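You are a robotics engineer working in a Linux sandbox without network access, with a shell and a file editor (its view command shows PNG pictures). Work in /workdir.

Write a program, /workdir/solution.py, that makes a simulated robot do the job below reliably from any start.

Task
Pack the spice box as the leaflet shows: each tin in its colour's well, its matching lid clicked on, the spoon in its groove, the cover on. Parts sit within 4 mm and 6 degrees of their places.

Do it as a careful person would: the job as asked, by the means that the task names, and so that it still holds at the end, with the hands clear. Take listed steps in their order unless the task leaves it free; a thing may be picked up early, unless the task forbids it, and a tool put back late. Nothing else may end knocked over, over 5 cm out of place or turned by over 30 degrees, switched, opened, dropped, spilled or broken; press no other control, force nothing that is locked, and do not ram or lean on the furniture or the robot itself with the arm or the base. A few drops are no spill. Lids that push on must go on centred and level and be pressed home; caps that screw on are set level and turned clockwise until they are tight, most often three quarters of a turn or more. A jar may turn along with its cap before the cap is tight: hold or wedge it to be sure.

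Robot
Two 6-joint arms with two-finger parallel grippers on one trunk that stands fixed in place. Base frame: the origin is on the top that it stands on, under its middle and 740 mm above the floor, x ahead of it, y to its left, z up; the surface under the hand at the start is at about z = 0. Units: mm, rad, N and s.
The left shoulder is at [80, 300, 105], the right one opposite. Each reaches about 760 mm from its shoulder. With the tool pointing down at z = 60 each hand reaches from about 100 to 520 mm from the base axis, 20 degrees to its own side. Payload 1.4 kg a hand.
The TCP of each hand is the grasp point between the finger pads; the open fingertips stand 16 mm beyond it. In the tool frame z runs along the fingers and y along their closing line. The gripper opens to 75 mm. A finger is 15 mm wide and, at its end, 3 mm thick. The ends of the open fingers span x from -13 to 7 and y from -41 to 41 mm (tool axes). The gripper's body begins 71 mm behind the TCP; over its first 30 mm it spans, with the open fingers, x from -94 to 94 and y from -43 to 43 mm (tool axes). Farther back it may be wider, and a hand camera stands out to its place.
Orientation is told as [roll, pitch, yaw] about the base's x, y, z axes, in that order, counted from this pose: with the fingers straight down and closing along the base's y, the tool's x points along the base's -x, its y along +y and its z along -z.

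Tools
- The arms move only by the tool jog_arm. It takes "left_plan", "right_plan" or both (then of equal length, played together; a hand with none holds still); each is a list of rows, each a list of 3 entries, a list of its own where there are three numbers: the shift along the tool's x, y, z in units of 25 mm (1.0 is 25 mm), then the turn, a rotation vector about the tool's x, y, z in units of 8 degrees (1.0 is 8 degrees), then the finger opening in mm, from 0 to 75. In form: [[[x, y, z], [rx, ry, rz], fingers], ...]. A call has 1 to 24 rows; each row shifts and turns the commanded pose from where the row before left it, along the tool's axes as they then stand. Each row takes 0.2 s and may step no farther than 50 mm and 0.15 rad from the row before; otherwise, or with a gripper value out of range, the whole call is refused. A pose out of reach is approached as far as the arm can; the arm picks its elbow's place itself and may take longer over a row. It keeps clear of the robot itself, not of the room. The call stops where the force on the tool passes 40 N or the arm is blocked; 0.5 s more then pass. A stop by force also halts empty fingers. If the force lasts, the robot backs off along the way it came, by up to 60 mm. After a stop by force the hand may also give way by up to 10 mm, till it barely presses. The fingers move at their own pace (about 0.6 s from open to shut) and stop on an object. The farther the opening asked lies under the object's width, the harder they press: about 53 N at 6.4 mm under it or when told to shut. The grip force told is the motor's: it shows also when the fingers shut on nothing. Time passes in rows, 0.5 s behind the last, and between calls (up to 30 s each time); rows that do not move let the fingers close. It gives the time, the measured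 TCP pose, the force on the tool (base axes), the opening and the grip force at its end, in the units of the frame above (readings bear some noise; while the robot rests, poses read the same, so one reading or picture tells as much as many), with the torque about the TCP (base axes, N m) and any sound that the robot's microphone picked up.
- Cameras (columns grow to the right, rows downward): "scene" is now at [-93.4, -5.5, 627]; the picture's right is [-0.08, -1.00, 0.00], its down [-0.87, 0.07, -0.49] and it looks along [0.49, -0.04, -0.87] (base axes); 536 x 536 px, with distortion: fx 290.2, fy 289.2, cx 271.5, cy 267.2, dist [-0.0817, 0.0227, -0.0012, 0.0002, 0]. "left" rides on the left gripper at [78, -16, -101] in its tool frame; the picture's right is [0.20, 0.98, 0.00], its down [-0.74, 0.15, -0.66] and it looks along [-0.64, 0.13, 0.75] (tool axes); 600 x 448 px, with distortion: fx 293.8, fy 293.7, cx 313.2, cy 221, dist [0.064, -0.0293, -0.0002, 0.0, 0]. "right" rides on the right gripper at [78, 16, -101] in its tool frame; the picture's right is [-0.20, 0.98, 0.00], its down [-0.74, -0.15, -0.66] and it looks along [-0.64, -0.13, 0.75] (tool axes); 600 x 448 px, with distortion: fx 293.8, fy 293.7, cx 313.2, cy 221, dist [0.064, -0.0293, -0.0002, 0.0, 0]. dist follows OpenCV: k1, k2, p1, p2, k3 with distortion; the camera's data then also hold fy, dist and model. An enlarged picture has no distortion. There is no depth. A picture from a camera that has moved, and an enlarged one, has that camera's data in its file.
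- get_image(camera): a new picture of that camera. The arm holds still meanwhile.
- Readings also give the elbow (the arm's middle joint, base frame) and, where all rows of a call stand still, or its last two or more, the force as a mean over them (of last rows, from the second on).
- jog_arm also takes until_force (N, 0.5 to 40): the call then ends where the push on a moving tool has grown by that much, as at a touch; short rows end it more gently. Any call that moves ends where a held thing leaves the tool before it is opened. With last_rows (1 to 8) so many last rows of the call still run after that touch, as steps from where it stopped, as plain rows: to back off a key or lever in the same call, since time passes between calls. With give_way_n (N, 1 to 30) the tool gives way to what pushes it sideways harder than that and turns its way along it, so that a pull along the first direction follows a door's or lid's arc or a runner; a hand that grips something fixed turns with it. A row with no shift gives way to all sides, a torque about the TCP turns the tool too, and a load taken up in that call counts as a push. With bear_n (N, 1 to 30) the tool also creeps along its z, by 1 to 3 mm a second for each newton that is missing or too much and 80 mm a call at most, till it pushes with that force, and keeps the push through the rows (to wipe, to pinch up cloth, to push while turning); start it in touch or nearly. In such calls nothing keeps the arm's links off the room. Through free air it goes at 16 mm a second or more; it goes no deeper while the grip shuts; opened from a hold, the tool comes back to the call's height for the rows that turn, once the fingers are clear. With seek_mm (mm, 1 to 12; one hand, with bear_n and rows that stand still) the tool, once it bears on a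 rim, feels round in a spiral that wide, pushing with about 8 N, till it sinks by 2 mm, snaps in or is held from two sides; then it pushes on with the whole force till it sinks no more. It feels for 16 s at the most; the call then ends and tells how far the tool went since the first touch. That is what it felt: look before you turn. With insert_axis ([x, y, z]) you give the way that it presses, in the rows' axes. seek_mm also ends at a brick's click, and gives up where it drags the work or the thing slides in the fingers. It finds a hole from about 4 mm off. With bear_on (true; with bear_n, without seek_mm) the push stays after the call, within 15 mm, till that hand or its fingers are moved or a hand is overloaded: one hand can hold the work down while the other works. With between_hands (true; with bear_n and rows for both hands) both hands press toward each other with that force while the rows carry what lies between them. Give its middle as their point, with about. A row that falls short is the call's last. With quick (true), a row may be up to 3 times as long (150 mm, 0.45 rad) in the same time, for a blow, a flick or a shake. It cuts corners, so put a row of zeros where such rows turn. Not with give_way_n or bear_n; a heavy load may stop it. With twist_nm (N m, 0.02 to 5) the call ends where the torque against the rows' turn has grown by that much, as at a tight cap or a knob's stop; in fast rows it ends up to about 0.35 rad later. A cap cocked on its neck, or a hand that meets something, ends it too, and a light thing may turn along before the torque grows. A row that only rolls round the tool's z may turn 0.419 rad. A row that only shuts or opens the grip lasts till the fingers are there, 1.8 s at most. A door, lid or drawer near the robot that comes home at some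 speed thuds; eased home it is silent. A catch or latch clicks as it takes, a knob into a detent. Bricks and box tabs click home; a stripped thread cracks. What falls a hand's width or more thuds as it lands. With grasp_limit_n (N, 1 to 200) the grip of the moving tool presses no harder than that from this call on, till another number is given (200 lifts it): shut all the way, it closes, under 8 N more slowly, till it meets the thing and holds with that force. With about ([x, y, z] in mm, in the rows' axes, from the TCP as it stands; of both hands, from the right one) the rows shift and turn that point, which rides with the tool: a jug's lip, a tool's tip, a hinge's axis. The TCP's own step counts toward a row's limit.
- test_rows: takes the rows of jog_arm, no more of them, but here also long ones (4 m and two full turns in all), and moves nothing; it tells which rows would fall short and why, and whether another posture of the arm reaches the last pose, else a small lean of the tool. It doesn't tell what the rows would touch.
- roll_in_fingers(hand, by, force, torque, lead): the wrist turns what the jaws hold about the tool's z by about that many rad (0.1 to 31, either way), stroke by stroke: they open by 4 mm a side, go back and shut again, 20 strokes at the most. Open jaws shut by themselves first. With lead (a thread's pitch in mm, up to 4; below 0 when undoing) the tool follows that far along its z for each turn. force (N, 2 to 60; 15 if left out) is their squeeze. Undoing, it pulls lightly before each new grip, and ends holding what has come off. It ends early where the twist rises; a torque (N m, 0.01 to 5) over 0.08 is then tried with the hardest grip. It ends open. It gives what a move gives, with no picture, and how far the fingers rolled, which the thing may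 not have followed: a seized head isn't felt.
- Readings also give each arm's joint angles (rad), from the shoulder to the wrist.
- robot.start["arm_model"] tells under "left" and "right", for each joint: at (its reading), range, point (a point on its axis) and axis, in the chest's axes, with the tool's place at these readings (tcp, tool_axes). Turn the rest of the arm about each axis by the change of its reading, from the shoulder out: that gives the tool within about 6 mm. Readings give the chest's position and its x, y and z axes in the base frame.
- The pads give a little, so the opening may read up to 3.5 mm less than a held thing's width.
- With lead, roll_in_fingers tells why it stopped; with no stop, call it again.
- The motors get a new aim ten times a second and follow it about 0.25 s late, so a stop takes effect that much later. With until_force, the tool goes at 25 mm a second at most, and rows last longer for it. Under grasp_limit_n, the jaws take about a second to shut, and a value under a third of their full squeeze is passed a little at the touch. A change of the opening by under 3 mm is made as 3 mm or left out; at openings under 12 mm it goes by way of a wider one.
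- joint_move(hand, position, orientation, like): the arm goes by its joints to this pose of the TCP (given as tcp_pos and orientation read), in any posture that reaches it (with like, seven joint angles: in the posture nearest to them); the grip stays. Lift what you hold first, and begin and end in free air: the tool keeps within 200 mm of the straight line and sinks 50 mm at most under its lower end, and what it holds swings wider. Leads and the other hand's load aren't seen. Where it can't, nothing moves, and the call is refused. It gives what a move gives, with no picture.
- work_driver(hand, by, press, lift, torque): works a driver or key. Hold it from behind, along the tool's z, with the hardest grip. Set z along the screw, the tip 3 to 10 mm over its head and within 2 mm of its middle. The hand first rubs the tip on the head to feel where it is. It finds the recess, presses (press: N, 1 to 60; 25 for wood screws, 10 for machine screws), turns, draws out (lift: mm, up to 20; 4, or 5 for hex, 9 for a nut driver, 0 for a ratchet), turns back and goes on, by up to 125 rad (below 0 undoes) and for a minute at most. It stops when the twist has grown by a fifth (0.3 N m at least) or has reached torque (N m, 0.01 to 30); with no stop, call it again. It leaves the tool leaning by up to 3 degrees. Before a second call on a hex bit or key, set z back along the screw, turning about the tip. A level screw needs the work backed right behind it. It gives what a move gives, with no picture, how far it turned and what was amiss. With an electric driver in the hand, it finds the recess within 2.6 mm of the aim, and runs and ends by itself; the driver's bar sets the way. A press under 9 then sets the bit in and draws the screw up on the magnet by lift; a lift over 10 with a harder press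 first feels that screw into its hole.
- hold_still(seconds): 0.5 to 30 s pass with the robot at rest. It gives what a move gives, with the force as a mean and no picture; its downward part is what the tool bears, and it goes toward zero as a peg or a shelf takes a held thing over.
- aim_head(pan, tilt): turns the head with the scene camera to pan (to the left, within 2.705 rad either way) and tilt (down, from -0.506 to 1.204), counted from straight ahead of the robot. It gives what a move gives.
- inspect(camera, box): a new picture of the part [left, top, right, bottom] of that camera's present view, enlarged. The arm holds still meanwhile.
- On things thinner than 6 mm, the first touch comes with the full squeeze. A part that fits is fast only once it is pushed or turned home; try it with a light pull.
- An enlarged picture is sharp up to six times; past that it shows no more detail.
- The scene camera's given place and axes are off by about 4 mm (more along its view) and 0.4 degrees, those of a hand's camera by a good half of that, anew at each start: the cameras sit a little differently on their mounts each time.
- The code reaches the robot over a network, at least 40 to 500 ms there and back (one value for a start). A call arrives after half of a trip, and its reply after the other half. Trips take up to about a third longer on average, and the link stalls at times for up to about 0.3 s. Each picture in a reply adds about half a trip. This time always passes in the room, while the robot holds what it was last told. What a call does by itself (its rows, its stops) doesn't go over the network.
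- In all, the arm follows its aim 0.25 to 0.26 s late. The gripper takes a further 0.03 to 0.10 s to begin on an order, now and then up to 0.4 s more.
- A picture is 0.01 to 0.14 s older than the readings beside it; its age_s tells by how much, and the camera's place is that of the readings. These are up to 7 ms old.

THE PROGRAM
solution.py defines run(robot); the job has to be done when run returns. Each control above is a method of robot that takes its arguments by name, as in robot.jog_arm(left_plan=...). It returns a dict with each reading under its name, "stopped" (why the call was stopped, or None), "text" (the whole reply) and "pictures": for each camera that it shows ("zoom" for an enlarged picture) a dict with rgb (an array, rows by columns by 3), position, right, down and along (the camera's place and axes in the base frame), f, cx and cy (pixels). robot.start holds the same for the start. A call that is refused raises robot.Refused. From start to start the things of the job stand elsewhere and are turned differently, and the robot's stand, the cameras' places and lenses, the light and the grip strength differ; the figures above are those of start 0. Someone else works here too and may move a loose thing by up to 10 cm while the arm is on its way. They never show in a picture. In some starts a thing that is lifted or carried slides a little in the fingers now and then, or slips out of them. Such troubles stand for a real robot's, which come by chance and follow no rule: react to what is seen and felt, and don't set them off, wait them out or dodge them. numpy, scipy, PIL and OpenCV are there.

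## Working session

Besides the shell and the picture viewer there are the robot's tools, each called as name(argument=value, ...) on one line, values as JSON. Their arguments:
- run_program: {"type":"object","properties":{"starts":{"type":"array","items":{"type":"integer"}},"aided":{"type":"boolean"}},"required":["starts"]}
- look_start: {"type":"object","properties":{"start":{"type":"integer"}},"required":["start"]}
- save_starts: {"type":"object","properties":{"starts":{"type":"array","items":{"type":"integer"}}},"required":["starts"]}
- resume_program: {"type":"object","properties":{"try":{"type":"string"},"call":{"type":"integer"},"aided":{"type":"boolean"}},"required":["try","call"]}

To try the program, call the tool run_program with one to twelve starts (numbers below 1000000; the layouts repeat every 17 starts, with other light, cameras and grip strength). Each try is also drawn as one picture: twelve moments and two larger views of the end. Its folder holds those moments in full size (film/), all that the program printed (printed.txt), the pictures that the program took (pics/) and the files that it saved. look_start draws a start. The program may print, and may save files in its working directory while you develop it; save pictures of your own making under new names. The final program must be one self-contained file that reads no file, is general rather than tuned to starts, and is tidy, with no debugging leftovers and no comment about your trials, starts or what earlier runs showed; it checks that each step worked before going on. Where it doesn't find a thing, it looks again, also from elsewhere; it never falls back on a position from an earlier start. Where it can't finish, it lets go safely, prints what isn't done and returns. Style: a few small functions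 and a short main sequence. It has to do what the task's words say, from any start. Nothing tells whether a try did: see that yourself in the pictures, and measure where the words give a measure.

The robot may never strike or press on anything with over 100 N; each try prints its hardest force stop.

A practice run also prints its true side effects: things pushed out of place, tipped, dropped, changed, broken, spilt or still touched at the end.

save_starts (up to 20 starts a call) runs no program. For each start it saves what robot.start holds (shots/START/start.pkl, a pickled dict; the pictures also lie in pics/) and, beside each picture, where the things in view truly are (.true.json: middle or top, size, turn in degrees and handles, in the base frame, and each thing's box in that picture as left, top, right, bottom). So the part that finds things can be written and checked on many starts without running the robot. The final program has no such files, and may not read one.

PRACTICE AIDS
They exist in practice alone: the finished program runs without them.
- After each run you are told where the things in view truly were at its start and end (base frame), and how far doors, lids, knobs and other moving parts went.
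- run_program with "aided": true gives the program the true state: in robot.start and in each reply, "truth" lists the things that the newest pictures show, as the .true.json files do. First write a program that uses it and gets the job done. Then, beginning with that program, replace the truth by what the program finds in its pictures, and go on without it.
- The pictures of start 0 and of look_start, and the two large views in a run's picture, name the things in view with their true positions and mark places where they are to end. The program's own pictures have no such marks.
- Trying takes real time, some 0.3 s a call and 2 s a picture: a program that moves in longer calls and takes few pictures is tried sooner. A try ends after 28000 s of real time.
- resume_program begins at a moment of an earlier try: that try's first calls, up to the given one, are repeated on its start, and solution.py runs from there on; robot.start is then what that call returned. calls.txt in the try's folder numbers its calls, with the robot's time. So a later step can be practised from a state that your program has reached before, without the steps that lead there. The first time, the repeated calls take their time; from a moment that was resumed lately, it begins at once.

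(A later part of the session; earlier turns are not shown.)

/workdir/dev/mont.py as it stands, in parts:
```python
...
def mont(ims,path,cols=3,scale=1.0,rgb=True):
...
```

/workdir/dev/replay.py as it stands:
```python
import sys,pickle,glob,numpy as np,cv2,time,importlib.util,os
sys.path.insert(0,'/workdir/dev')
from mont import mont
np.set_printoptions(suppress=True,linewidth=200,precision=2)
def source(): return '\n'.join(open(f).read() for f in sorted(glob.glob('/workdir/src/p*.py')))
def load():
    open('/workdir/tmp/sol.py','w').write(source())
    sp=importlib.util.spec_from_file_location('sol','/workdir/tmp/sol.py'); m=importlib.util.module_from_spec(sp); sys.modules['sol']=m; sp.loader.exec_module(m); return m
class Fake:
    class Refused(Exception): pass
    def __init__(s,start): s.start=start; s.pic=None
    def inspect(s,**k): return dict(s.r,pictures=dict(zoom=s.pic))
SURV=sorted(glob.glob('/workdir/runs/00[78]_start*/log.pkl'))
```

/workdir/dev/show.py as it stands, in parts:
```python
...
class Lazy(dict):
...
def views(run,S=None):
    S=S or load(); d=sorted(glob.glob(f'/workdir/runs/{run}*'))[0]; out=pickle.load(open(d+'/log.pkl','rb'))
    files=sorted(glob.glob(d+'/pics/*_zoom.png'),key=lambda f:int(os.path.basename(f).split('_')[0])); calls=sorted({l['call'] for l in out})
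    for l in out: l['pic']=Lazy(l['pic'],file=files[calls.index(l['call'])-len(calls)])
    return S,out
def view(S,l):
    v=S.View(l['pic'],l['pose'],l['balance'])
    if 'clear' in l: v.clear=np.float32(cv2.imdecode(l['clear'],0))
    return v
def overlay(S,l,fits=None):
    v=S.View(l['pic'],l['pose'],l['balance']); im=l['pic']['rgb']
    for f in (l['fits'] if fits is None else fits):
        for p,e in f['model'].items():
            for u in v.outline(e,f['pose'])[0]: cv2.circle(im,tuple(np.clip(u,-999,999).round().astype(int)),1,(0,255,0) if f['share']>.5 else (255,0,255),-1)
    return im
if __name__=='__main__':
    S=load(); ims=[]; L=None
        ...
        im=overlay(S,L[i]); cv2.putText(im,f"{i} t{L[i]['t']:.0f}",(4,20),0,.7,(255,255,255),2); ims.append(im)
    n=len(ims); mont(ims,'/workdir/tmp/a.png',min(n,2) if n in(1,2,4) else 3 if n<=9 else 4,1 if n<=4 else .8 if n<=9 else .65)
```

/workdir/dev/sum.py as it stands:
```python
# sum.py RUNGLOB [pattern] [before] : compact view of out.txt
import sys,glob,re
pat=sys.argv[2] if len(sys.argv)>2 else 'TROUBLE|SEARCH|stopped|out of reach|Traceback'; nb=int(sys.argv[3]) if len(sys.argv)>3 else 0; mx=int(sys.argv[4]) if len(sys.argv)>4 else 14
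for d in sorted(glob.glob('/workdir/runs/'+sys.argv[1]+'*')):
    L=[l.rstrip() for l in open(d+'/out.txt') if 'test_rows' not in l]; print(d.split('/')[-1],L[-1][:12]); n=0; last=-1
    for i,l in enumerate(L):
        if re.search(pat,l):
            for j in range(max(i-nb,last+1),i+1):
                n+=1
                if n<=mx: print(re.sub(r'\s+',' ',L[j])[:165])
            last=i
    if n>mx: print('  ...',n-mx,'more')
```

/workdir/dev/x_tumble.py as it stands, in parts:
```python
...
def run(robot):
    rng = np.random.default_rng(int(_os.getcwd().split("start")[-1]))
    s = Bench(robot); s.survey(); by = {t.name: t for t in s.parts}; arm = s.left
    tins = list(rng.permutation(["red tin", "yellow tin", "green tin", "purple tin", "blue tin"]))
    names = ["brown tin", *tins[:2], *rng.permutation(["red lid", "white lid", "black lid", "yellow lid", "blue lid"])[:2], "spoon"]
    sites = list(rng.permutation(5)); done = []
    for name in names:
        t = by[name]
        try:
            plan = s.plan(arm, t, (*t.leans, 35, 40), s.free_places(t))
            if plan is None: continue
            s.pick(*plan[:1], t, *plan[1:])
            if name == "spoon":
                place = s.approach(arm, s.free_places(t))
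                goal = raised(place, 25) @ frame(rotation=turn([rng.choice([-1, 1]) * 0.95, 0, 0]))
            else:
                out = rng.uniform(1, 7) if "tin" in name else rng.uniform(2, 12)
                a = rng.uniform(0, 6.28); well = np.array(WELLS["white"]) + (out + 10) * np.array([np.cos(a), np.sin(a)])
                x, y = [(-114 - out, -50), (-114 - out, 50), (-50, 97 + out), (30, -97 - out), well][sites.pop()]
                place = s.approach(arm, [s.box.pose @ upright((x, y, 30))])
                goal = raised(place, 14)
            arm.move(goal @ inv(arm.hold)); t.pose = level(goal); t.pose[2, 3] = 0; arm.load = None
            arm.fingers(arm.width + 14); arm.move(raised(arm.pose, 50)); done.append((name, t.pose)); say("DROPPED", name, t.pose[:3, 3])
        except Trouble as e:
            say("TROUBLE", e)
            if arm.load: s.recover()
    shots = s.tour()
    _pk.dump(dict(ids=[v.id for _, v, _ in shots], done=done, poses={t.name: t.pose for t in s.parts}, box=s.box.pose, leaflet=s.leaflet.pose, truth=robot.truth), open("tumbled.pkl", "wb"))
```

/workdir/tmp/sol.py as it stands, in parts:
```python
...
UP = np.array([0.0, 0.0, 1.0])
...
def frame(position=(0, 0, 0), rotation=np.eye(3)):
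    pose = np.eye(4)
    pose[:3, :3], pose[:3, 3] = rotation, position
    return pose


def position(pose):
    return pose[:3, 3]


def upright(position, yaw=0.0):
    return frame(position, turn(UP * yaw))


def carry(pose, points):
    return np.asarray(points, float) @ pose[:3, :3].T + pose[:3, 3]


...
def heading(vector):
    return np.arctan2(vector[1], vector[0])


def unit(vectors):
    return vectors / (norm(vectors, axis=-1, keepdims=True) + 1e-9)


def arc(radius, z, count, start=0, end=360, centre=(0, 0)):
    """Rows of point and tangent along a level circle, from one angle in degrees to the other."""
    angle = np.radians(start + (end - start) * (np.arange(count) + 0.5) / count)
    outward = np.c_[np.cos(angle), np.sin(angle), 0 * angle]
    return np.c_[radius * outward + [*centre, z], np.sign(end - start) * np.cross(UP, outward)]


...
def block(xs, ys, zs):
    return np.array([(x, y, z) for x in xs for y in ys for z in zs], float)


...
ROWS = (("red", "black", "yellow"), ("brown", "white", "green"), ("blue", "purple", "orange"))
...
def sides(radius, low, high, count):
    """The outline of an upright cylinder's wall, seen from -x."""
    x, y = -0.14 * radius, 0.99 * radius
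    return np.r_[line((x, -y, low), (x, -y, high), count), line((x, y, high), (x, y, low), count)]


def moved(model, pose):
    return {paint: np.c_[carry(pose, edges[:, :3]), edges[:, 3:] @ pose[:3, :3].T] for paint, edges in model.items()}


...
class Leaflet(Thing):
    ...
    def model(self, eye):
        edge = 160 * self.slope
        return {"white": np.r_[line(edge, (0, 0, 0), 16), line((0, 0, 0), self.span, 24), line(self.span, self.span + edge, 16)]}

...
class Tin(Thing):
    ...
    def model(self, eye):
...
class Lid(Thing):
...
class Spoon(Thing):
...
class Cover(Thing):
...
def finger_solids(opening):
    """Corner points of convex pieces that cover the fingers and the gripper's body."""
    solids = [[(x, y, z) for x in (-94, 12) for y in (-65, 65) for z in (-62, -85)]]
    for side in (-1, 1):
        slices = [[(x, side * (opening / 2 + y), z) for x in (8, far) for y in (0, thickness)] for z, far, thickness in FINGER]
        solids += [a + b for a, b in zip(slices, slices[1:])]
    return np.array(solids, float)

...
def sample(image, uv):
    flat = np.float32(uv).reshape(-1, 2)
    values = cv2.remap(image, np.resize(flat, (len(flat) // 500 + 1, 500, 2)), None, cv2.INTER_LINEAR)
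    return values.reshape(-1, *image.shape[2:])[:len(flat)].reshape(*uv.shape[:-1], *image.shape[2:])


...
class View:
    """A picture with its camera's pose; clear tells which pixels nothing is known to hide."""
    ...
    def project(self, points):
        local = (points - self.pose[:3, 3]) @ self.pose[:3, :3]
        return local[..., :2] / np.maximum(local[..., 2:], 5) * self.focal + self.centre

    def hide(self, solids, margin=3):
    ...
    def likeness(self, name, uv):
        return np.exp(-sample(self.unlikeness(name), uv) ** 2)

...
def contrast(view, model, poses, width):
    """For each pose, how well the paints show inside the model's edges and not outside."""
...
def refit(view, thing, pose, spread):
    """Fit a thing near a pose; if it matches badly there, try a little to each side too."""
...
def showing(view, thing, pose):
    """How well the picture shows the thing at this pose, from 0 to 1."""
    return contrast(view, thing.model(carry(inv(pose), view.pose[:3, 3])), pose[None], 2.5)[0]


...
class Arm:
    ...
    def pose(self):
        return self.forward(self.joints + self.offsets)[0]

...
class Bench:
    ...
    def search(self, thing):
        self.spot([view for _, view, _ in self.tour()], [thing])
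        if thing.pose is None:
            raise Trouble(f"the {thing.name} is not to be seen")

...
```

run_program(starts=[100,101,102,104,105])

```text
start 100: the program ran to its end; ended at 249 s after 178 calls; force stops 0; side effects: none; picture: runs/025_start100/film.png
truly, at the start (base frame, mm): spice box middle [393.0, 93.0, 14.0], turned -95.0 degrees; yellow turmeric tin middle [367.0, 268.0, 20.0], turned -86.0 degrees; black pepper tin middle [347.0, -381.0, 20.0], turned -55.0 degrees; red chilli tin middle [427.0, 390.0, 20.0], turned -115.0 degrees; green fennel tin middle [262.0, 279.0, 20.0], turned -102.0 degrees; white salt tin middle [442.0, -379.0, 20.0], turned -90.0 degrees; brown cumin tin middle [347.0, 377.0, 20.0], turned -77.0 degrees; orange sambar tin middle [226.0, -369.0, 20.0], turned -115.0 degrees; purple mustard tin middle [447.0, 259.0, 20.0], turned -86.0 degrees; blue dal tin middle [157.0, 239.0, 20.0], turned -83.0 degrees; spice spoon middle [609.0, 182.0, 10.0], turned -61.0 degrees; spice box cover middle [395.0, -219.0, 40.0], turned -88.0 degrees; yellow tin lid middle [195.0, 166.0, 12.0], turned 5.0 degrees; black tin lid middle [494.0, -63.0, 12.0], turned -6.0 degrees; red tin lid middle [525.0, 277.0, 12.0], turned 0.0 degrees; white tin lid middle [519.0, 355.0, 12.0], turned -4.0 degrees
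truly, at the end (base frame, mm): spice box middle [394.0, 93.0, 14.0], turned -95.0 degrees; yellow turmeric tin middle [228.0, 158.0, 22.0], turned -100.0 degrees; black pepper tin middle [364.0, -436.0, 20.0], turned -78.0 degrees; red chilli tin middle [427.0, 390.0, 20.0], turned -115.0 degrees; green fennel tin middle [415.0, 92.0, 39.0], turned -121.0 degrees; white salt tin middle [453.0, -414.0, 20.0], turned -101.0 degrees; brown cumin tin middle [318.0, 262.0, 22.0], turned 125.0 degrees; orange sambar tin middle [226.0, -369.0, 20.0], turned -115.0 degrees; purple mustard tin middle [447.0, 259.0, 20.0], turned -86.0 degrees; blue dal tin middle [157.0, 239.0, 20.0], turned -83.0 degrees; spice spoon middle [277.0, -198.0, 10.0], turned 0.0 degrees; spice box cover middle [423.0, -291.0, 40.0], turned -76.0 degrees; black tin lid middle [260.0, 50.0, 26.0], turned 0.0 degrees; red tin lid middle [525.0, 277.0, 12.0], turned 0.0 degrees; white tin lid middle [519.0, 355.0, 12.0], turned -4.0 degrees; brown tin lid middle [523.0, -400.0, 12.0], turned -23.0 degrees

start 101: the program ran to its end; ended at 243 s after 175 calls; force stops 0; side effects: none; picture: runs/025_start101/film.png
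truly, at the start (base frame, mm): spice box middle [404.0, 126.0, 14.0], turned -89.0 degrees; yellow turmeric tin middle [370.0, 286.0, 20.0], turned -86.0 degrees; black pepper tin middle [354.0, -402.0, 20.0], turned -90.0 degrees; red chilli tin middle [439.0, 357.0, 20.0], turned -91.0 degrees; green fennel tin middle [275.0, 287.0, 20.0], turned -102.0 degrees; white salt tin middle [433.0, -397.0, 20.0], turned -85.0 degrees; brown cumin tin middle [352.0, 396.0, 20.0], turned -83.0 degrees; orange sambar tin middle [285.0, -402.0, 20.0], turned -71.0 degrees; purple mustard tin middle [444.0, 290.0, 20.0], turned -92.0 degrees; blue dal tin middle [278.0, 385.0, 20.0], turned -90.0 degrees; spice box cover middle [390.0, -250.0, 40.0], turned -88.0 degrees; yellow tin lid middle [222.0, 173.0, 12.0], turned 31.0 degrees; black tin lid middle [450.0, -57.0, 12.0], turned 14.0 degrees; red tin lid middle [511.0, 281.0, 12.0], turned -6.0 degrees; green tin lid middle [128.0, -105.0, 12.0], turned -16.0 degrees; white tin lid middle [520.0, 350.0, 12.0], turned 2.0 degrees
truly, at the end (base frame, mm): spice box middle [404.0, 126.0, 14.0], turned -89.0 degrees; yellow turmeric tin middle [240.0, 194.0, 22.0], turned -92.0 degrees; black pepper tin middle [354.0, -402.0, 20.0], turned -90.0 degrees; red chilli tin middle [405.0, -5.0, 22.0], turned -1.0 degrees; green fennel tin middle [275.0, 287.0, 20.0], turned -102.0 degrees; white salt tin middle [433.0, -397.0, 20.0], turned -85.0 degrees; brown cumin tin middle [422.0, 122.0, 40.0], turned -145.0 degrees; orange sambar tin middle [285.0, -402.0, 20.0], turned -71.0 degrees; purple mustard tin middle [444.0, 290.0, 20.0], turned -92.0 degrees; blue dal tin middle [278.0, 385.0, 20.0], turned -90.0 degrees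; spice spoon middle [245.0, -62.0, 10.0], turned 3.0 degrees; spice box cover middle [390.0, -250.0, 40.0], turned -88.0 degrees; yellow tin lid middle [342.0, 286.0, 14.0], turned -49.0 degrees; red tin lid middle [511.0, 281.0, 12.0], turned -6.0 degrees; green tin lid middle [128.0, -105.0, 12.0], turned -16.0 degrees; white tin lid middle [520.0, 350.0, 12.0], turned 2.0 degrees

start 102: the program ran to its end; ended at 244 s after 176 calls; force stops 0; side effects: none; picture: runs/025_start102/film.png
truly, at the start (base frame, mm): spice box middle [394.0, 114.0, 14.0], turned -94.0 degrees; yellow turmeric tin middle [367.0, 268.0, 20.0], turned -83.0 degrees; black pepper tin middle [226.0, -306.0, 20.0], turned -65.0 degrees; red chilli tin middle [433.0, 364.0, 20.0], turned -85.0 degrees; green fennel tin middle [216.0, 248.0, 20.0], turned -75.0 degrees; white salt tin middle [433.0, -402.0, 20.0], turned -90.0 degrees; brown cumin tin middle [352.0, 364.0, 20.0], turned -77.0 degrees; orange sambar tin middle [169.0, -396.0, 20.0], turned -110.0 degrees; purple mustard tin middle [445.0, 290.0, 20.0], turned -82.0 degrees; blue dal tin middle [272.0, 338.0, 20.0], turned -82.0 degrees; spice spoon middle [607.0, 169.0, 10.0], turned -79.0 degrees; spice box cover middle [410.0, -254.0, 40.0], turned -91.0 degrees; yellow tin lid middle [174.0, 175.0, 12.0], turned -13.0 degrees; black tin lid middle [489.0, -47.0, 12.0], turned 21.0 degrees; red tin lid middle [522.0, 283.0, 12.0], turned 9.0 degrees; green tin lid middle [135.0, -82.0, 12.0], turned -20.0 degrees
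truly, at the end (base frame, mm): spice box middle [394.0, 114.0, 14.0], turned -94.0 degrees; yellow turmeric tin middle [372.0, 278.0, 20.0], turned -87.0 degrees; black pepper tin middle [226.0, -306.0, 20.0], turned -65.0 degrees; red chilli tin middle [253.0, 252.0, 22.0], turned 3.0 degrees; green fennel tin middle [396.0, -44.0, 22.0], turned -5.0 degrees; white salt tin middle [433.0, -402.0, 20.0], turned -90.0 degrees; brown cumin tin middle [194.0, 189.0, 20.0], turned -92.0 degrees; purple mustard tin middle [445.0, 290.0, 20.0], turned -82.0 degrees; blue dal tin middle [272.0, 338.0, 20.0], turned -82.0 degrees; spice spoon middle [266.0, -150.0, 10.0], turned 22.0 degrees; spice box cover middle [412.0, -261.0, 40.0], turned -89.0 degrees; yellow tin lid middle [139.0, 165.0, 12.0], turned -4.0 degrees; black tin lid middle [489.0, -47.0, 12.0], turned 21.0 degrees; red tin lid middle [522.0, 283.0, 12.0], turned 9.0 degrees; green tin lid middle [135.0, -82.0, 12.0], turned -20.0 degrees; white tin lid middle [431.0, 111.0, 40.0], turned -27.0 degrees

start 104: the program ran to its end; ended at 256 s after 175 calls; force stops 0; side effects: none; picture: runs/025_start104/film.png
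truly, at the start (base frame, mm): spice box middle [398.0, 111.0, 14.0], turned -98.0 degrees; yellow turmeric tin middle [360.0, 285.0, 20.0], turned -77.0 degrees; black pepper tin middle [368.0, -381.0, 20.0], turned -101.0 degrees; red chilli tin middle [432.0, 368.0, 20.0], turned -98.0 degrees; green fennel tin middle [236.0, 277.0, 20.0], turned -86.0 degrees; white salt tin middle [441.0, -389.0, 20.0], turned -84.0 degrees; brown cumin tin middle [353.0, 367.0, 20.0], turned -100.0 degrees; orange sambar tin middle [185.0, -344.0, 20.0], turned -62.0 degrees; purple mustard tin middle [430.0, 274.0, 20.0], turned -96.0 degrees; blue dal tin middle [273.0, 395.0, 20.0], turned -111.0 degrees; spice spoon middle [587.0, 166.0, 10.0], turned -86.0 degrees; spice box cover middle [400.0, -232.0, 40.0], turned -89.0 degrees; yellow tin lid middle [211.0, 206.0, 12.0], turned -14.0 degrees; black tin lid middle [434.0, -85.0, 12.0], turned -1.0 degrees; red tin lid middle [496.0, 281.0, 12.0], turned 2.0 degrees; green tin lid middle [201.0, -140.0, 12.0], turned -2.0 degrees
truly, at the end (base frame, mm): spice box middle [398.0, 111.0, 14.0], turned -98.0 degrees; yellow turmeric tin middle [360.0, 291.0, 20.0], turned -73.0 degrees; black pepper tin middle [379.0, -417.0, 20.0], turned -119.0 degrees; red chilli tin middle [368.0, -42.0, 22.0], turned -6.0 degrees; green fennel tin middle [236.0, 277.0, 20.0], turned -86.0 degrees; white salt tin middle [445.0, -401.0, 20.0], turned -89.0 degrees; brown cumin tin middle [367.0, 244.0, 22.0], turned 168.0 degrees; orange sambar tin middle [185.0, -344.0, 20.0], turned -62.0 degrees; purple mustard tin middle [416.0, 113.0, 40.0], turned -130.0 degrees; blue dal tin middle [273.0, 395.0, 20.0], turned -111.0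 degrees; spice spoon middle [258.0, -184.0, 10.0], turned 3.0 degrees; spice box cover middle [417.0, -278.0, 40.0], turned -77.0 degrees; yellow tin lid middle [208.0, 208.0, 12.0], turned -14.0 degrees; black tin lid middle [437.0, -91.0, 12.0], turned -1.0 degrees; red tin lid middle [496.0, 281.0, 12.0], turned 2.0 degrees; green tin lid middle [185.0, -202.0, 12.0], turned -17.0 degrees

start 105: the program ran to its end; ended at 303 s after 173 calls; force stops 0; side effects: none; picture: runs/025_start105/film.png
truly, at the start (base frame, mm): spice box middle [396.0, 108.0, 14.0], turned -89.0 degrees; yellow turmeric tin middle [347.0, 273.0, 20.0], turned -90.0 degrees; black pepper tin middle [340.0, -391.0, 20.0], turned -85.0 degrees; red chilli tin middle [442.0, 385.0, 20.0], turned -114.0 degrees; green fennel tin middle [228.0, 280.0, 20.0], turned -110.0 degrees; white salt tin middle [407.0, -388.0, 20.0], turned -93.0 degrees; brown cumin tin middle [359.0, 370.0, 20.0], turned -103.0 degrees; orange sambar tin middle [218.0, -366.0, 20.0], turned -99.0 degrees; purple mustard tin middle [442.0, 290.0, 20.0], turned -76.0 degrees; blue dal tin middle [241.0, 380.0, 20.0], turned -99.0 degrees; spice spoon middle [560.0, 170.0, 10.0], turned -76.0 degrees; spice box cover middle [399.0, -238.0, 40.0], turned -88.0 degrees; yellow tin lid middle [184.0, 207.0, 12.0], turned 12.0 degrees; black tin lid middle [491.0, -72.0, 12.0], turned 22.0 degrees; red tin lid middle [512.0, 273.0, 12.0], turned 0.0 degrees; green tin lid middle [102.0, -107.0, 12.0], turned 34.0 degrees
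truly, at the end (base frame, mm): spice box middle [396.0, 108.0, 14.0], turned -89.0 degrees; yellow turmeric tin middle [397.0, 275.0, 22.0], turned -3.0 degrees; black pepper tin middle [340.0, -391.0, 20.0], turned -85.0 degrees; red chilli tin middle [225.0, 59.0, 22.0], turned -91.0 degrees; green fennel tin middle [228.0, 280.0, 20.0], turned -110.0 degrees; white salt tin middle [407.0, -388.0, 20.0], turned -93.0 degrees; brown cumin tin middle [415.0, -48.0, 22.0], turned 180.0 degrees; orange sambar tin middle [218.0, -366.0, 20.0], turned -99.0 degrees; purple mustard tin middle [442.0, 290.0, 20.0], turned -76.0 degrees; blue dal tin middle [241.0, 380.0, 20.0], turned -99.0 degrees; spice spoon middle [225.0, -169.0, 10.0], turned 7.0 degrees; spice box cover middle [401.0, -238.0, 40.0], turned -88.0 degrees; black tin lid middle [491.0, -72.0, 12.0], turned 23.0 degrees; red tin lid middle [512.0, 273.0, 12.0], turned 0.0 degrees; green tin lid middle [102.0, -107.0, 12.0], turned 34.0 degrees; white tin lid middle [403.0, 103.0, 40.0], turned -42.0 degrees
```

```bash
cd /workdir; ls runs/024_start115/film | head -20; python - <<'E'
import sys; sys.path.insert(0,'/workdir/dev')
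from show import *
S,L=views('024_start115')
cov=S.Cover(); P=L[0]['found']['cover']; print(P[:3,3])
# which pictures show the cover where the survey found it?
for i,l in enumerate(L):
    if 'side' not in l: continue
    v=S.View.__new__(S.View); v.pose=l['pose']; v.focal=l['pic']['f']; v.centre=np.array([l['pic']['cx'],l['pic']['cy']])
    k=S.carry(P,(0,0,70)); uv=v.project(k); z=(k-v.pose[:3,3])@v.pose[:3,2]
    if z>50 and 20<uv[0]<580 and 20<uv[1]<300 and i<160:
        v=view(S,l); print(i,l['side'],l['who'],round(l['t']),f"{float(v.likeness('brass',uv[None])[0]):.2f}",end=' | ')
E
```

```text
00_0s.png
01_24s.png
02_61s.png
03_112s.png
04_164s.png
05_205s.png
06_285s.png
07_355s.png
08_492s.png
09_611s.png
10_799s.png
11_860s.png
[ 393.98 -250.3    -0.31]
5 left tour 18 0.01 | 11 right tour 36 0.63 | 12 right tour 38 0.00 | 13 right tour 41 0.50 | 16 right tour 48 0.00 | 20 right tour 61 0.09 | 74 left tour 276 0.02 | 79 right tour 293 0.09 | 80 right tour 296 0.00 | 84 right tour 306 0.01 | 88 right tour 319 0.01 | 104 left tour 378 0.02 | 109 right tour 395 0.05 | 110 right tour 398 0.00 | 114 right tour 408 0.01 | 118 right tour 422 0.01 | 125 left tour 449 0.02 | 130 right tour 466 0.05 | 131 right tour 469 0.00 | 135 right tour 479 0.01 | 139 right tour 492 0.02 | 146 left tour 526 0.01 | 151 right tour 544 0.05 | 152 right tour 546 0.00 | 156 right tour 556 0.01 | 
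```

View /workdir/runs/024_start115/film.png

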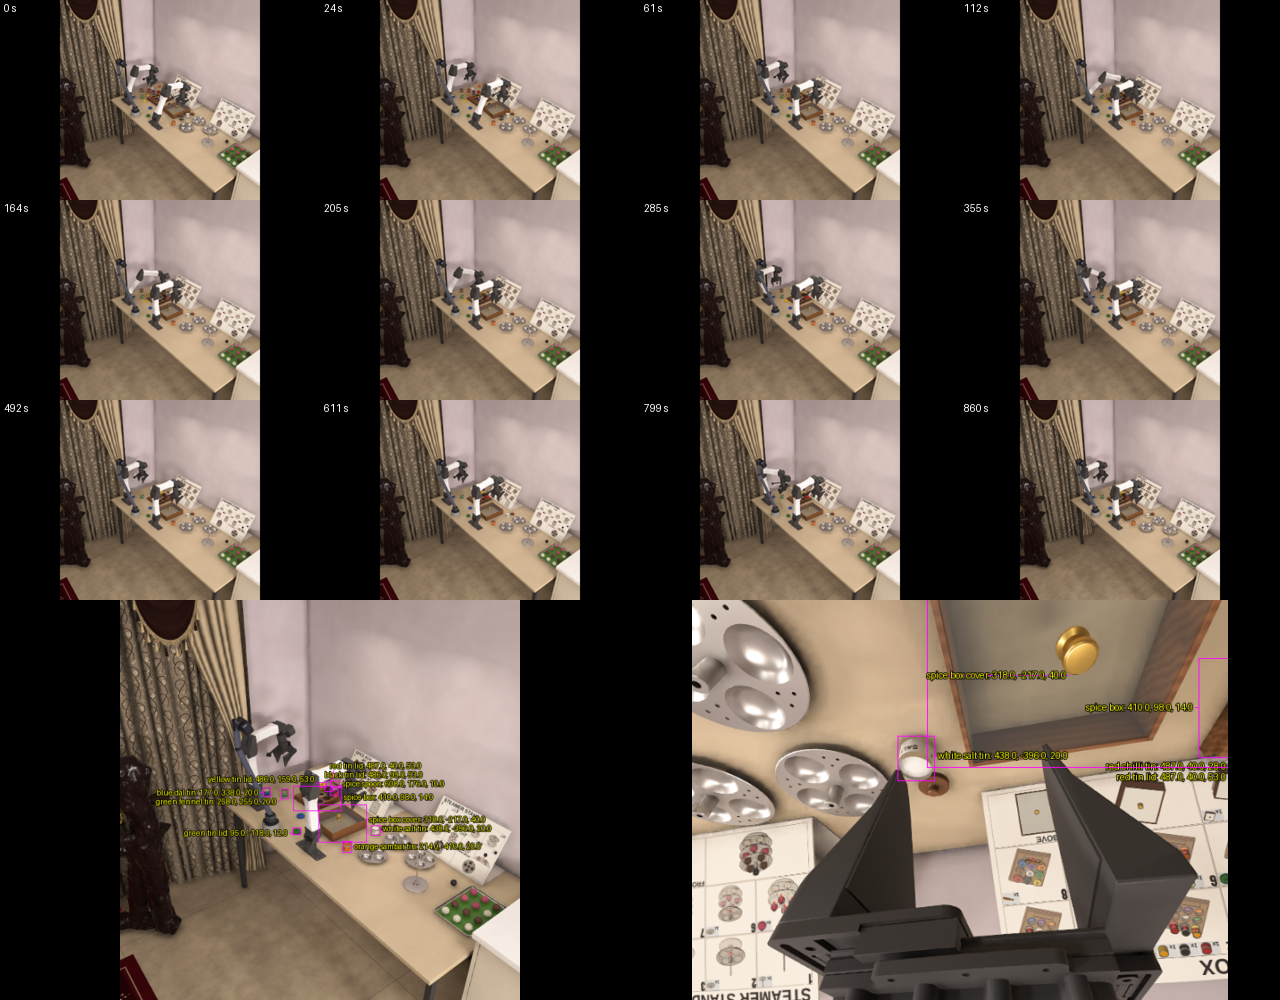

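```bash
cd /workdir; python dev/sum.py '024_start115' 'move r|== adv|pick [lr]' 0 2000 | awk '$1>100 && $1<260' | grep -v "move r pick" | cut -c1-140 | head -30; python - <<'E'
import sys; sys.path.insert(0,'/workdir/dev')
from show import *
S,L=views('024_start115'); cov=S.Cover(); P=L[0]['found']['cover']
ids=[20]+[i for i,l in enumerate(L) if 'side' in l and 62<l['t']<260 and (l['side']=='right' or any(f['name']=='black lid' and f['who']=='look_at' for f in l['fits']))]
print([(i,round(L[i]['t'])) for i in ids]); ims=[]
for i in ids[:9]:
    l=L[i]; im=overlay(S,l,[dict(model=cov.model(S.carry(S.inv(P),l['pose'][:3,3])),pose=P,share=0)]); cv2.putText(im,f"{i} t{l['t']:.0f}",(4,20),0,.7,(255,255,255),2); ims.append(im)
mont(ims,'/workdir/tmp/a.png',3,.66)
E
```

```text
 115.5 #66 == advance black tin [ 333.3 -401.2 -2.4]
 121.2 #68 pick right black tin [ 332.9 -396.4 39.8] yaw -77 lean 21 roll -1
 126.0 #69 move r travel [ 332.9 -396.4 84.8] err [ 0.3 0.6 -2.1] [0. 0.2 0.2] F [-0.3, 1.0, 1.2] w 64.00
 138.9 #80 move r travel [ 198.4 -103.8 85.3] err [ 1.8 2.2 13.5] [ 1.5 -1.2 -0. ] F [-0.6, -1.8, 10.9] w 42.10
 140.8 #82 move r set_down [ 198.2 -104.1 51.3] err [ 5.3 11.4 4.2] [ 2.6 -1.5 0.3] F [1.0, 2.7, 2.6] w 42.10
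 142.8 #83 move r set_down [ 198.2 -104.1 31.3] err [ 9.8 19.5 11.3] [ 4.4 -2.7 0.8] F [-1.2, 2.6, 6.0] w 42.10
 143.7 #84 move r let_go [208. -84.6 42.6] err [-0.7 1.8 0.4] [ 0.2 -0. 0.3] F [0.7, 0.0, 0.6] w 42.10
 146.2 #86 move r let_go [208. -80.7 88.7] err [ 0.4 -0.2 1.2] [ 0.3 -0.2 -0. ] F [-0.2, -0.5, -0.2] w 54.30
 146.2 #86 == advance black tin [211.7 -77.4 2.2]
 150.5 #87 move r travel [ 300. -310. 200.] err [ 1.5 -1.1 -1.5] [-0.3 0.3 0.2] F [-0.6, 0.4, -1.2] w 54.30
 150.5 #88 pick left black tin [210.1 -73.2 44.4] yaw -69 lean 20 roll -0
 176.3 #113 == advance yellow tin [340.1 246.5 -5.7]
 176.3 #114 pick left yellow tin [335.9 248. 36.5] yaw -14 lean 20 roll -1
 199.9 #139 == advance red lid [518.2 245.8 -8.2]
 199.9 #140 pick left red lid [514. 246. 21.] yaw -4 lean 20 roll 0
 224.8 #163 == advance black lid [429. -95.9 -6.9]
 224.8 #164 pick left black lid [425.8 -92. 21.9] yaw -44 lean 24 roll -1
 250.0 #188 == advance yellow lid [235.1 163.2 -5.3]
 250.0 #189 pick left yellow lid [231.4 165.7 24. ] yaw -33 lean 20 roll -0
 259.0 #200 == advance yellow lid None
[(20, 61), (29, 126), (30, 127), (31, 129), (32, 131), (33, 139), (59, 227), (60, 229), (61, 230)]
```

View /workdir/tmp/a.png

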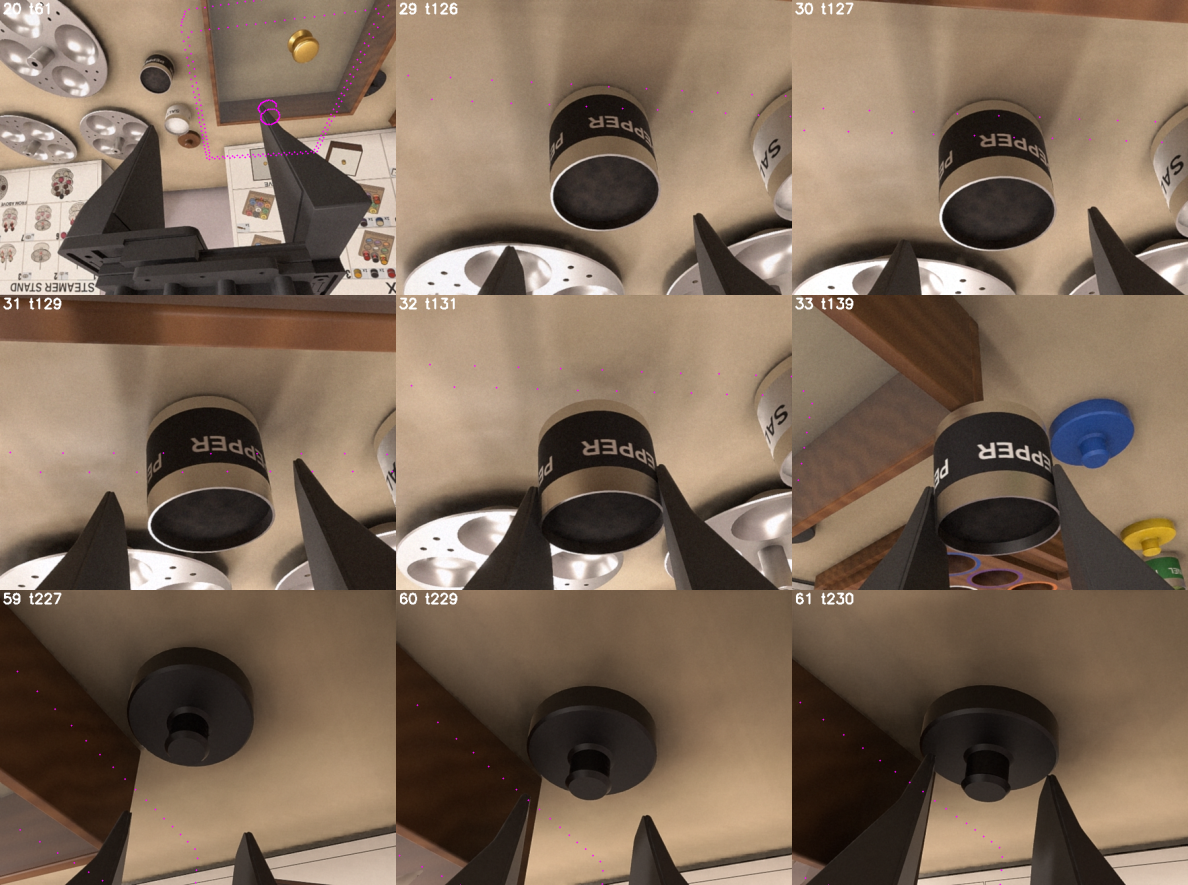

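```bash
cd /workdir; cat > tmp/mv.py <<'E'
import sys,re; sys.path.insert(0,'/workdir/dev')
from show import *
S=load()
parts={p.name:p for p in [kind(c) for row in S.ROWS for kind in (S.Tin,S.Lid) for c in row]+[S.Spoon(),S.Cover()]}
for d in sorted(glob.glob('/workdir/runs/02[134]_*')):
    T=[(float(l[:7].split()[0]),re.search(r'the (.*) is not where',l)[1]) for l in open(d+'/out.txt') if 'TROUBLE' in l and 'not where' in l]
    if not T: continue
    run=d.split('/')[-1]; t0,name=T[0]; _,L=views(run,S); P=L[0]['found'][name]; t=parts[name]; out=[]
    if name=='brown tin' or name=='spoon': continue
    for i,l in enumerate(L):
        if 'side' not in l or l['t']>t0: continue
        k=S.carry(S.inv(l['pose']),P[:3,3]+[0,0,20]); uv=k[:2]/k[2]*l['pic']['f']+[l['pic']['cx'],l['pic']['cy']]
        if 40<k[2]<330 and 20<uv[0]<580 and 20<uv[1]<400:
            v=view(S,l)
            if v.clear[int(uv[1]),int(uv[0])]:
                F=S.refit(v,t,P,(4,4,3,1,1,1)); out.append(f"{l['t']:.0f}:{S.showing(v,t,F.pose):.1f}")
    print(run,name,t0,' '.join(out[:7]+['..']+out[7:][-9:]))
E
python tmp/mv.py
```

```text
021_start104 yellow lid 250.6 6:0.6 8:0.6 251:-0.0 251:-0.0 ..
021_start106 red tin 96.1 12:0.8 27:0.7 96:-0.0 96:-0.0 ..
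021_start107 orange tin 852.8 45:0.6 69:0.7 695:0.5 697:0.5 733:0.6 735:0.6 737:0.5 .. 741:0.1 817:-0.0 841:0.0
021_start109 black tin 119.5 46:0.5 50:0.4 53:0.7 58:0.6 120:-0.0 120:-0.0 ..
023_start113 white tin 528.3 54:0.6 60:0.2 63:0.4 136:0.3 140:0.1 143:0.1 293:0.5 .. 299:0.2 302:0.5 308:0.6 412:0.5 419:0.2 422:0.5 427:0.6 528:-0.0 528:0.0
024_start117 purple tin 502.4 12:0.6 14:0.7 27:0.7 40:0.6 176:0.0 181:-0.0 502:0.0 .. 502:0.0
024_start118 white tin 330.7 47:0.5 53:0.4 55:0.5 121:0.4 122:0.3 124:0.1 126:0.4 .. 300:0.5 302:0.0 303:0.3 306:0.4
024_start121 orange tin 629.9 41:0.7 62:0.7 630:-0.0 630:-0.0 ..
```

```bash
cd /workdir
cat > tmp/tb0.py <<'E'
import sys; sys.path.insert(0,'/workdir/dev')
from show import *
S=load(); ims=[]
for run in sys.argv[1:]:
    _,L=views(run,S); D=pickle.load(open(f'/workdir/runs/{run}/tumbled.pkl','rb')); print(run,[(n,P[:2,3].round()) for n,P in D['done']])
    for k in (2,10): ims.append(L[D['ids'][k]]['pic']['rgb'][:330])
mont(ims,'/workdir/tmp/a.png',2,.95)
E
python tmp/tb0.py 025_start100 025_start101 025_start102 025_start104
```

```text
025_start100 [('brown tin', array([340., 199.])), (np.str_('yellow tin'), array([265., 152.])), (np.str_('green tin'), array([385.,  86.])), (np.str_('black lid'), array([257.,  52.])), (np.str_('blue lid'), array([404., -18.])), ('spoon', array([240., -60.]))]
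025_start101 [('brown tin', array([423., 127.])), (np.str_('yellow tin'), array([283., 162.])), (np.str_('red tin'), array([431.,   9.])), (np.str_('black lid'), array([277.,  62.])), (np.str_('yellow lid'), array([354., 214.])), ('spoon', array([240., -80.]))]
025_start102 [('brown tin', array([266., 162.])), (np.str_('green tin'), array([398.,  -4.])), (np.str_('red tin'), array([343., 205.])), (np.str_('white lid'), array([418.,  92.])), (np.str_('blue lid'), array([250.,  63.])), ('spoon', array([220., -40.]))]
025_start104 [('brown tin', array([372., 196.])), (np.str_('red tin'), array([410., -20.])), (np.str_('purple tin'), array([415.,  70.])), (np.str_('white lid'), array([289., 161.])), (np.str_('blue lid'), array([273.,  62.])), ('spoon', array([220., -40.]))]
```

View /workdir/tmp/a.png

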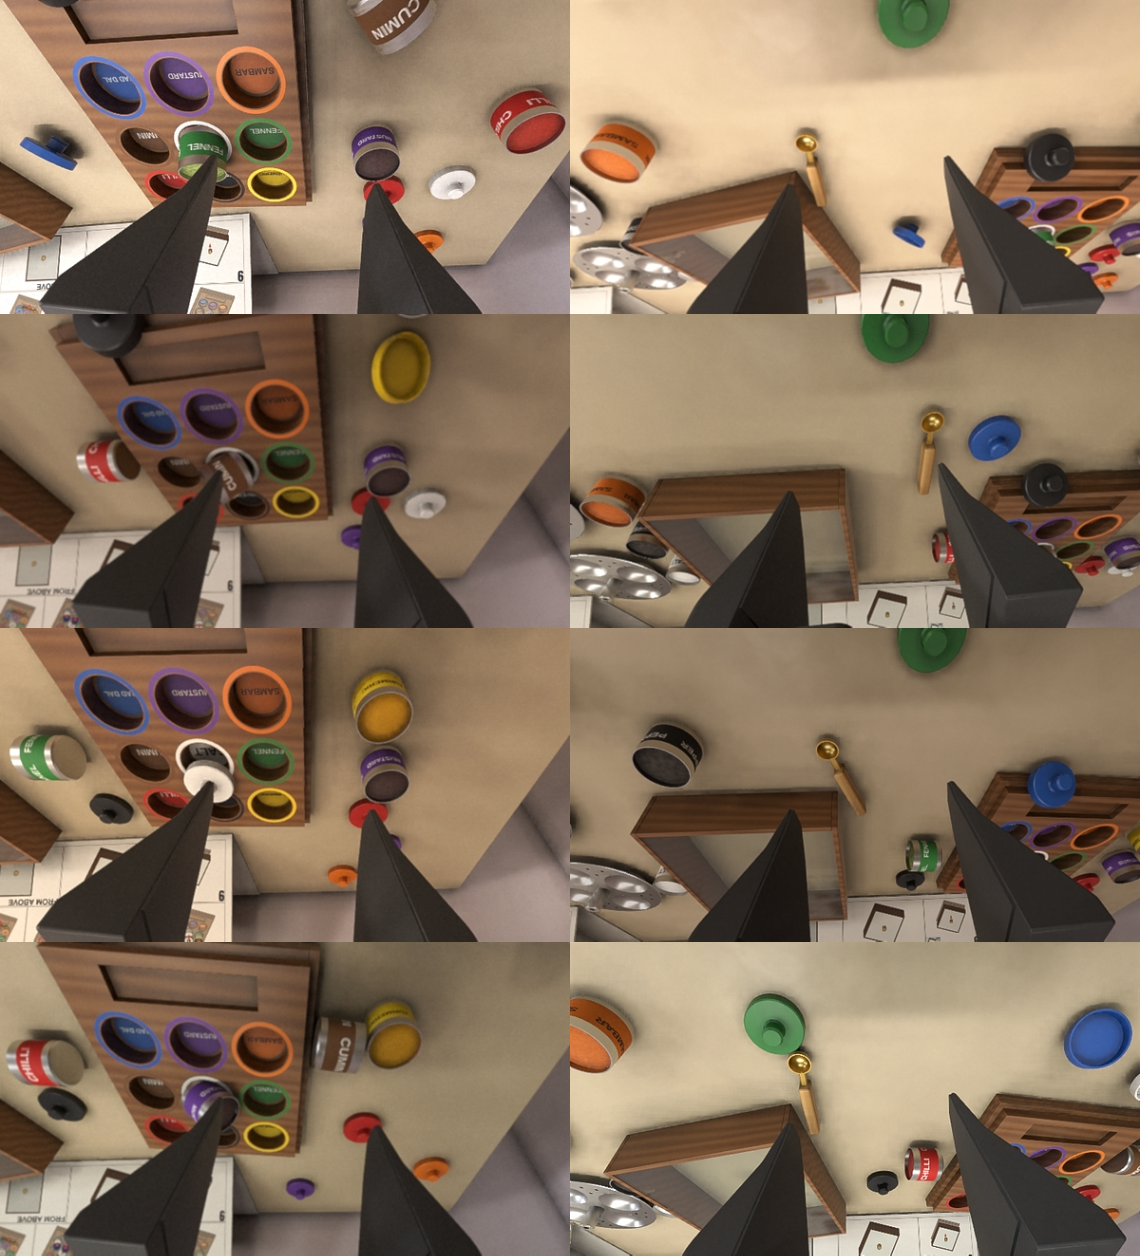

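```bash
cd /workdir; cat > tmp/tb.py <<'E'
import sys; sys.path.insert(0,'/workdir/dev')
from show import *
S=load(); globals().update({k:getattr(S,k) for k in dir(S) if not k.startswith('_') and k not in ('views','view','load','run')})
def tin_model(self, eye):
    wall = np.r_[arc(22.1, 30.8, 20, 255, 105), arc(22.1, 7, 20, 105, 255), sides(22.1, 9, 29, 8)]
    model = {self.mark: wall, "steel": arc(22, 1.4, 16, 115, 245)}
    if eye[2] > 55: model |= {self.colour + " spice": arc(21, 40, 48), self.name: arc(21, 35.1, 12, -60, 60)}
    else: model["steel"] = np.r_[model["steel"], arc(22, 40, 16, 105, 255)]
    return moved(model, upright((0, 0, 0), heading(-eye)))
Tin.model=tin_model
Tin.middle,Lid.middle,Spoon.middle=20,6,9
Tin.tumbles=[(0,0),*product(range(0,360,20),(25,50,75,95))]; Lid.tumbles=[(0,0),*product(range(0,360,30),(20,45))]; Spoon.tumbles=list(product(range(0,360,8),(0,-90,90)))
def coarse(view, thing, spots):
    facing = np.tile(np.eye(4), (len(spots), 1, 1))
    facing[:, :3, 3], facing[:, :3, 0] = spots, unit((spots - view.pose[:3, 3]) * [1, 1, 0])
    facing[:, :3, 1] = np.cross(UP, facing[:, :3, 0])
    marks = view.project(arc(10,0,5)[:,:3] @ np.swapaxes(facing[:, :3, :3], 1, 2) + spots[:, None])
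    facing = facing[(view.likeness(thing.mark, marks) * sample(view.clear, marks)).mean(1) > 0.2]
    if len(facing)==0: return 0,None
    trials=[]
    for angles in thing.tumbles:
        poses = facing @ frame(rotation=Rotation.from_euler("ZX",angles,degrees=True).as_matrix()) @ frame(-UP*thing.middle)
        model = thing.model(carry(inv(poses[len(poses) // 2]), view.pose[:3, 3]))
        scores = contrast(view, {paint: edges[::3] for paint, edges in model.items()}, poses, 4)
        trials.append((scores.max(), poses[scores.argmax()]))
    return max(trials, key=lambda t:t[0])
def settle(vs, thing, pose):
    random=np.random.default_rng(0); centre=frame(UP*thing.middle)
    vs=[v for v in vs if sample(v.clear, v.project(carry(pose,[UP*thing.middle])))[0]>0 and norm(position(v.pose-pose))<420]
    if not vs: return 0,pose
    for size in (8,6,4,3,2,1):
        steps=random.normal(size=(500,6))*size*[1,1,1,.03,.03,.01]; steps[0]=0
        poses=np.tile(np.eye(4),(len(steps),1,1)); poses[:, :3, :3], poses[:, :3, 3] = Rotation.from_rotvec(steps[:, 3:]).as_matrix(), steps[:, :3]
        poses=pose@centre@poses@inv(centre)
        scores=sum(contrast(v,{p:e[::2] for p,e in thing.model(carry(inv(pose),position(v.pose))).items()},poses,2+size/2) for v in vs)
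        pose=poses[scores.argmax()]
    return scores.max(),pose
def cases():
    for run in ['025_start100','025_start101','025_start102','025_start104','025_start105']:
        D=pickle.load(open(f'/workdir/runs/{run}/tumbled.pkl','rb')); yield run,D['ids'],[str(n) for n,_ in D['done']],D['box']
    yield '024_start115',range(100,119),['brown tin'],None
if __name__=='__main__':
  ims=[]; parts={p.name:p for p in [kind(c) for row in ROWS for kind in (Tin,Lid) for c in row]+[Spoon()]}
  for run,ids,names,box in cases():
    if run[-3:] not in sys.argv[2:]: continue
    _,L=views(run,S); vs=[view(S,L[i]) for i in ids]; box=L[0]['box']
    for v,i in zip(vs,ids): v.clear[:]=1; v.hide(carry(L[i]['hand'],finger_solids(L[i]['width'])))
    for n in names:
        if sys.argv[1] not in n: continue
        t=parts[n]; t0=time.time()
        spots=np.r_[block(range(30,740,6),range(-520,520,6),[box[2,3]+t.middle+2]),carry(box,block(range(-130,131,6),range(-112,113,6),[22+t.middle]))]
        C=sorted([coarse(v,t,spots[norm(spots-position(v.pose),axis=1)<420]) for v in vs],key=lambda c:-c[0])[:8]; t1=time.time()
        R=sorted([(*settle(vs,t,p),s) for s,p in C if p is not None],key=lambda c:-c[0]); sc,P,s0=R[0]
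        other=[r[0] for r in R if norm(position(r[1]-P))>25]
        print(run[-3:],n,f"{sc:.2f} (coarse {s0:.2f}) rival {max(other,default=0):.2f} mid",carry(P,UP*t.middle).round(),f"tilt {np.degrees(np.arccos(P[2,2])):.0f} {t1-t0:.0f}+{time.time()-t1:.0f}s")
        for v,i in sorted(zip(vs,ids),key=lambda a:-showing(a[0],t,P))[:2]:
            im=overlay(S,dict(L[i],pic=Lazy(L[i]['pic'])),[dict(model=t.model(carry(inv(P),position(v.pose))),pose=P,share=1)]); u=v.project(carry(P,UP*t.middle)); im=cv2.getRectSubPix(im,(130,130),tuple(map(float,u))); im=cv2.resize(im,(195,195)); cv2.putText(im,f"{run[-3:]} {n}",(2,14),0,.5,(255,255,255),1); ims.append(im)
        for v in vs: v.maps.clear()
  mont(ims,'/workdir/tmp/a.png',6,1)
E
time python tmp/tb.py tin 100 101 102 104 105 115
```

```text
100 brown tin 1.70 (coarse 0.57) rival 1.41 mid [371.  61.  14.] tilt 74 5+1s
100 yellow tin 1.68 (coarse 0.43) rival 1.25 mid [459. 145.  25.] tilt 45 2+1s
100 green tin 4.55 (coarse 0.51) rival 1.42 mid [402.  93.  37.] tilt 26 1+1s
101 brown tin 3.56 (coarse 0.59) rival 2.21 mid [420. 107.  37.] tilt 53 5+1s
101 yellow tin 1.69 (coarse 0.49) rival 1.36 mid [477. 164.  24.] tilt 46 2+1s
101 red tin 1.57 (coarse 0.48) rival 1.21 mid [502. 261.  16.] tilt 56 2+1s
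102 brown tin 1.49 (coarse 0.61) rival 1.03 mid [382. 130.  11.] tilt 50 5+1s
102 green tin 2.05 (coarse 0.44) rival 1.54 mid [406. 155. -14.] tilt 86 1+1s
102 red tin 1.76 (coarse 0.49) rival 1.05 mid [452.  30.  19.] tilt 52 2+1s
104 brown tin 3.42 (coarse 0.66) rival 2.11 mid [377. 224.  17.] tilt 91 5+1s
104 red tin 1.96 (coarse 0.56) rival 1.78 mid [467.  13.  27.] tilt 38 2+1s
104 purple tin 2.28 (coarse 0.62) rival 1.57 mid [419.  87.  35.] tilt 49 1+1s
105 brown tin 1.84 (coarse 0.61) rival 1.75 mid [376. 138.   6.] tilt 84 5+1s
105 red tin 1.49 (coarse 0.46) rival 1.46 mid [466.  53.  17.] tilt 62 2+1s
105 yellow tin 1.52 (coarse 0.37) rival 1.37 mid [458. 169.  23.] tilt 45 2+1s
115 brown tin 2.34 (coarse 0.64) rival 1.81 mid [297.   8.   5.] tilt 50 6+1s
real	1m6.975s
user	1m5.703s
sys	0m0.367s
```

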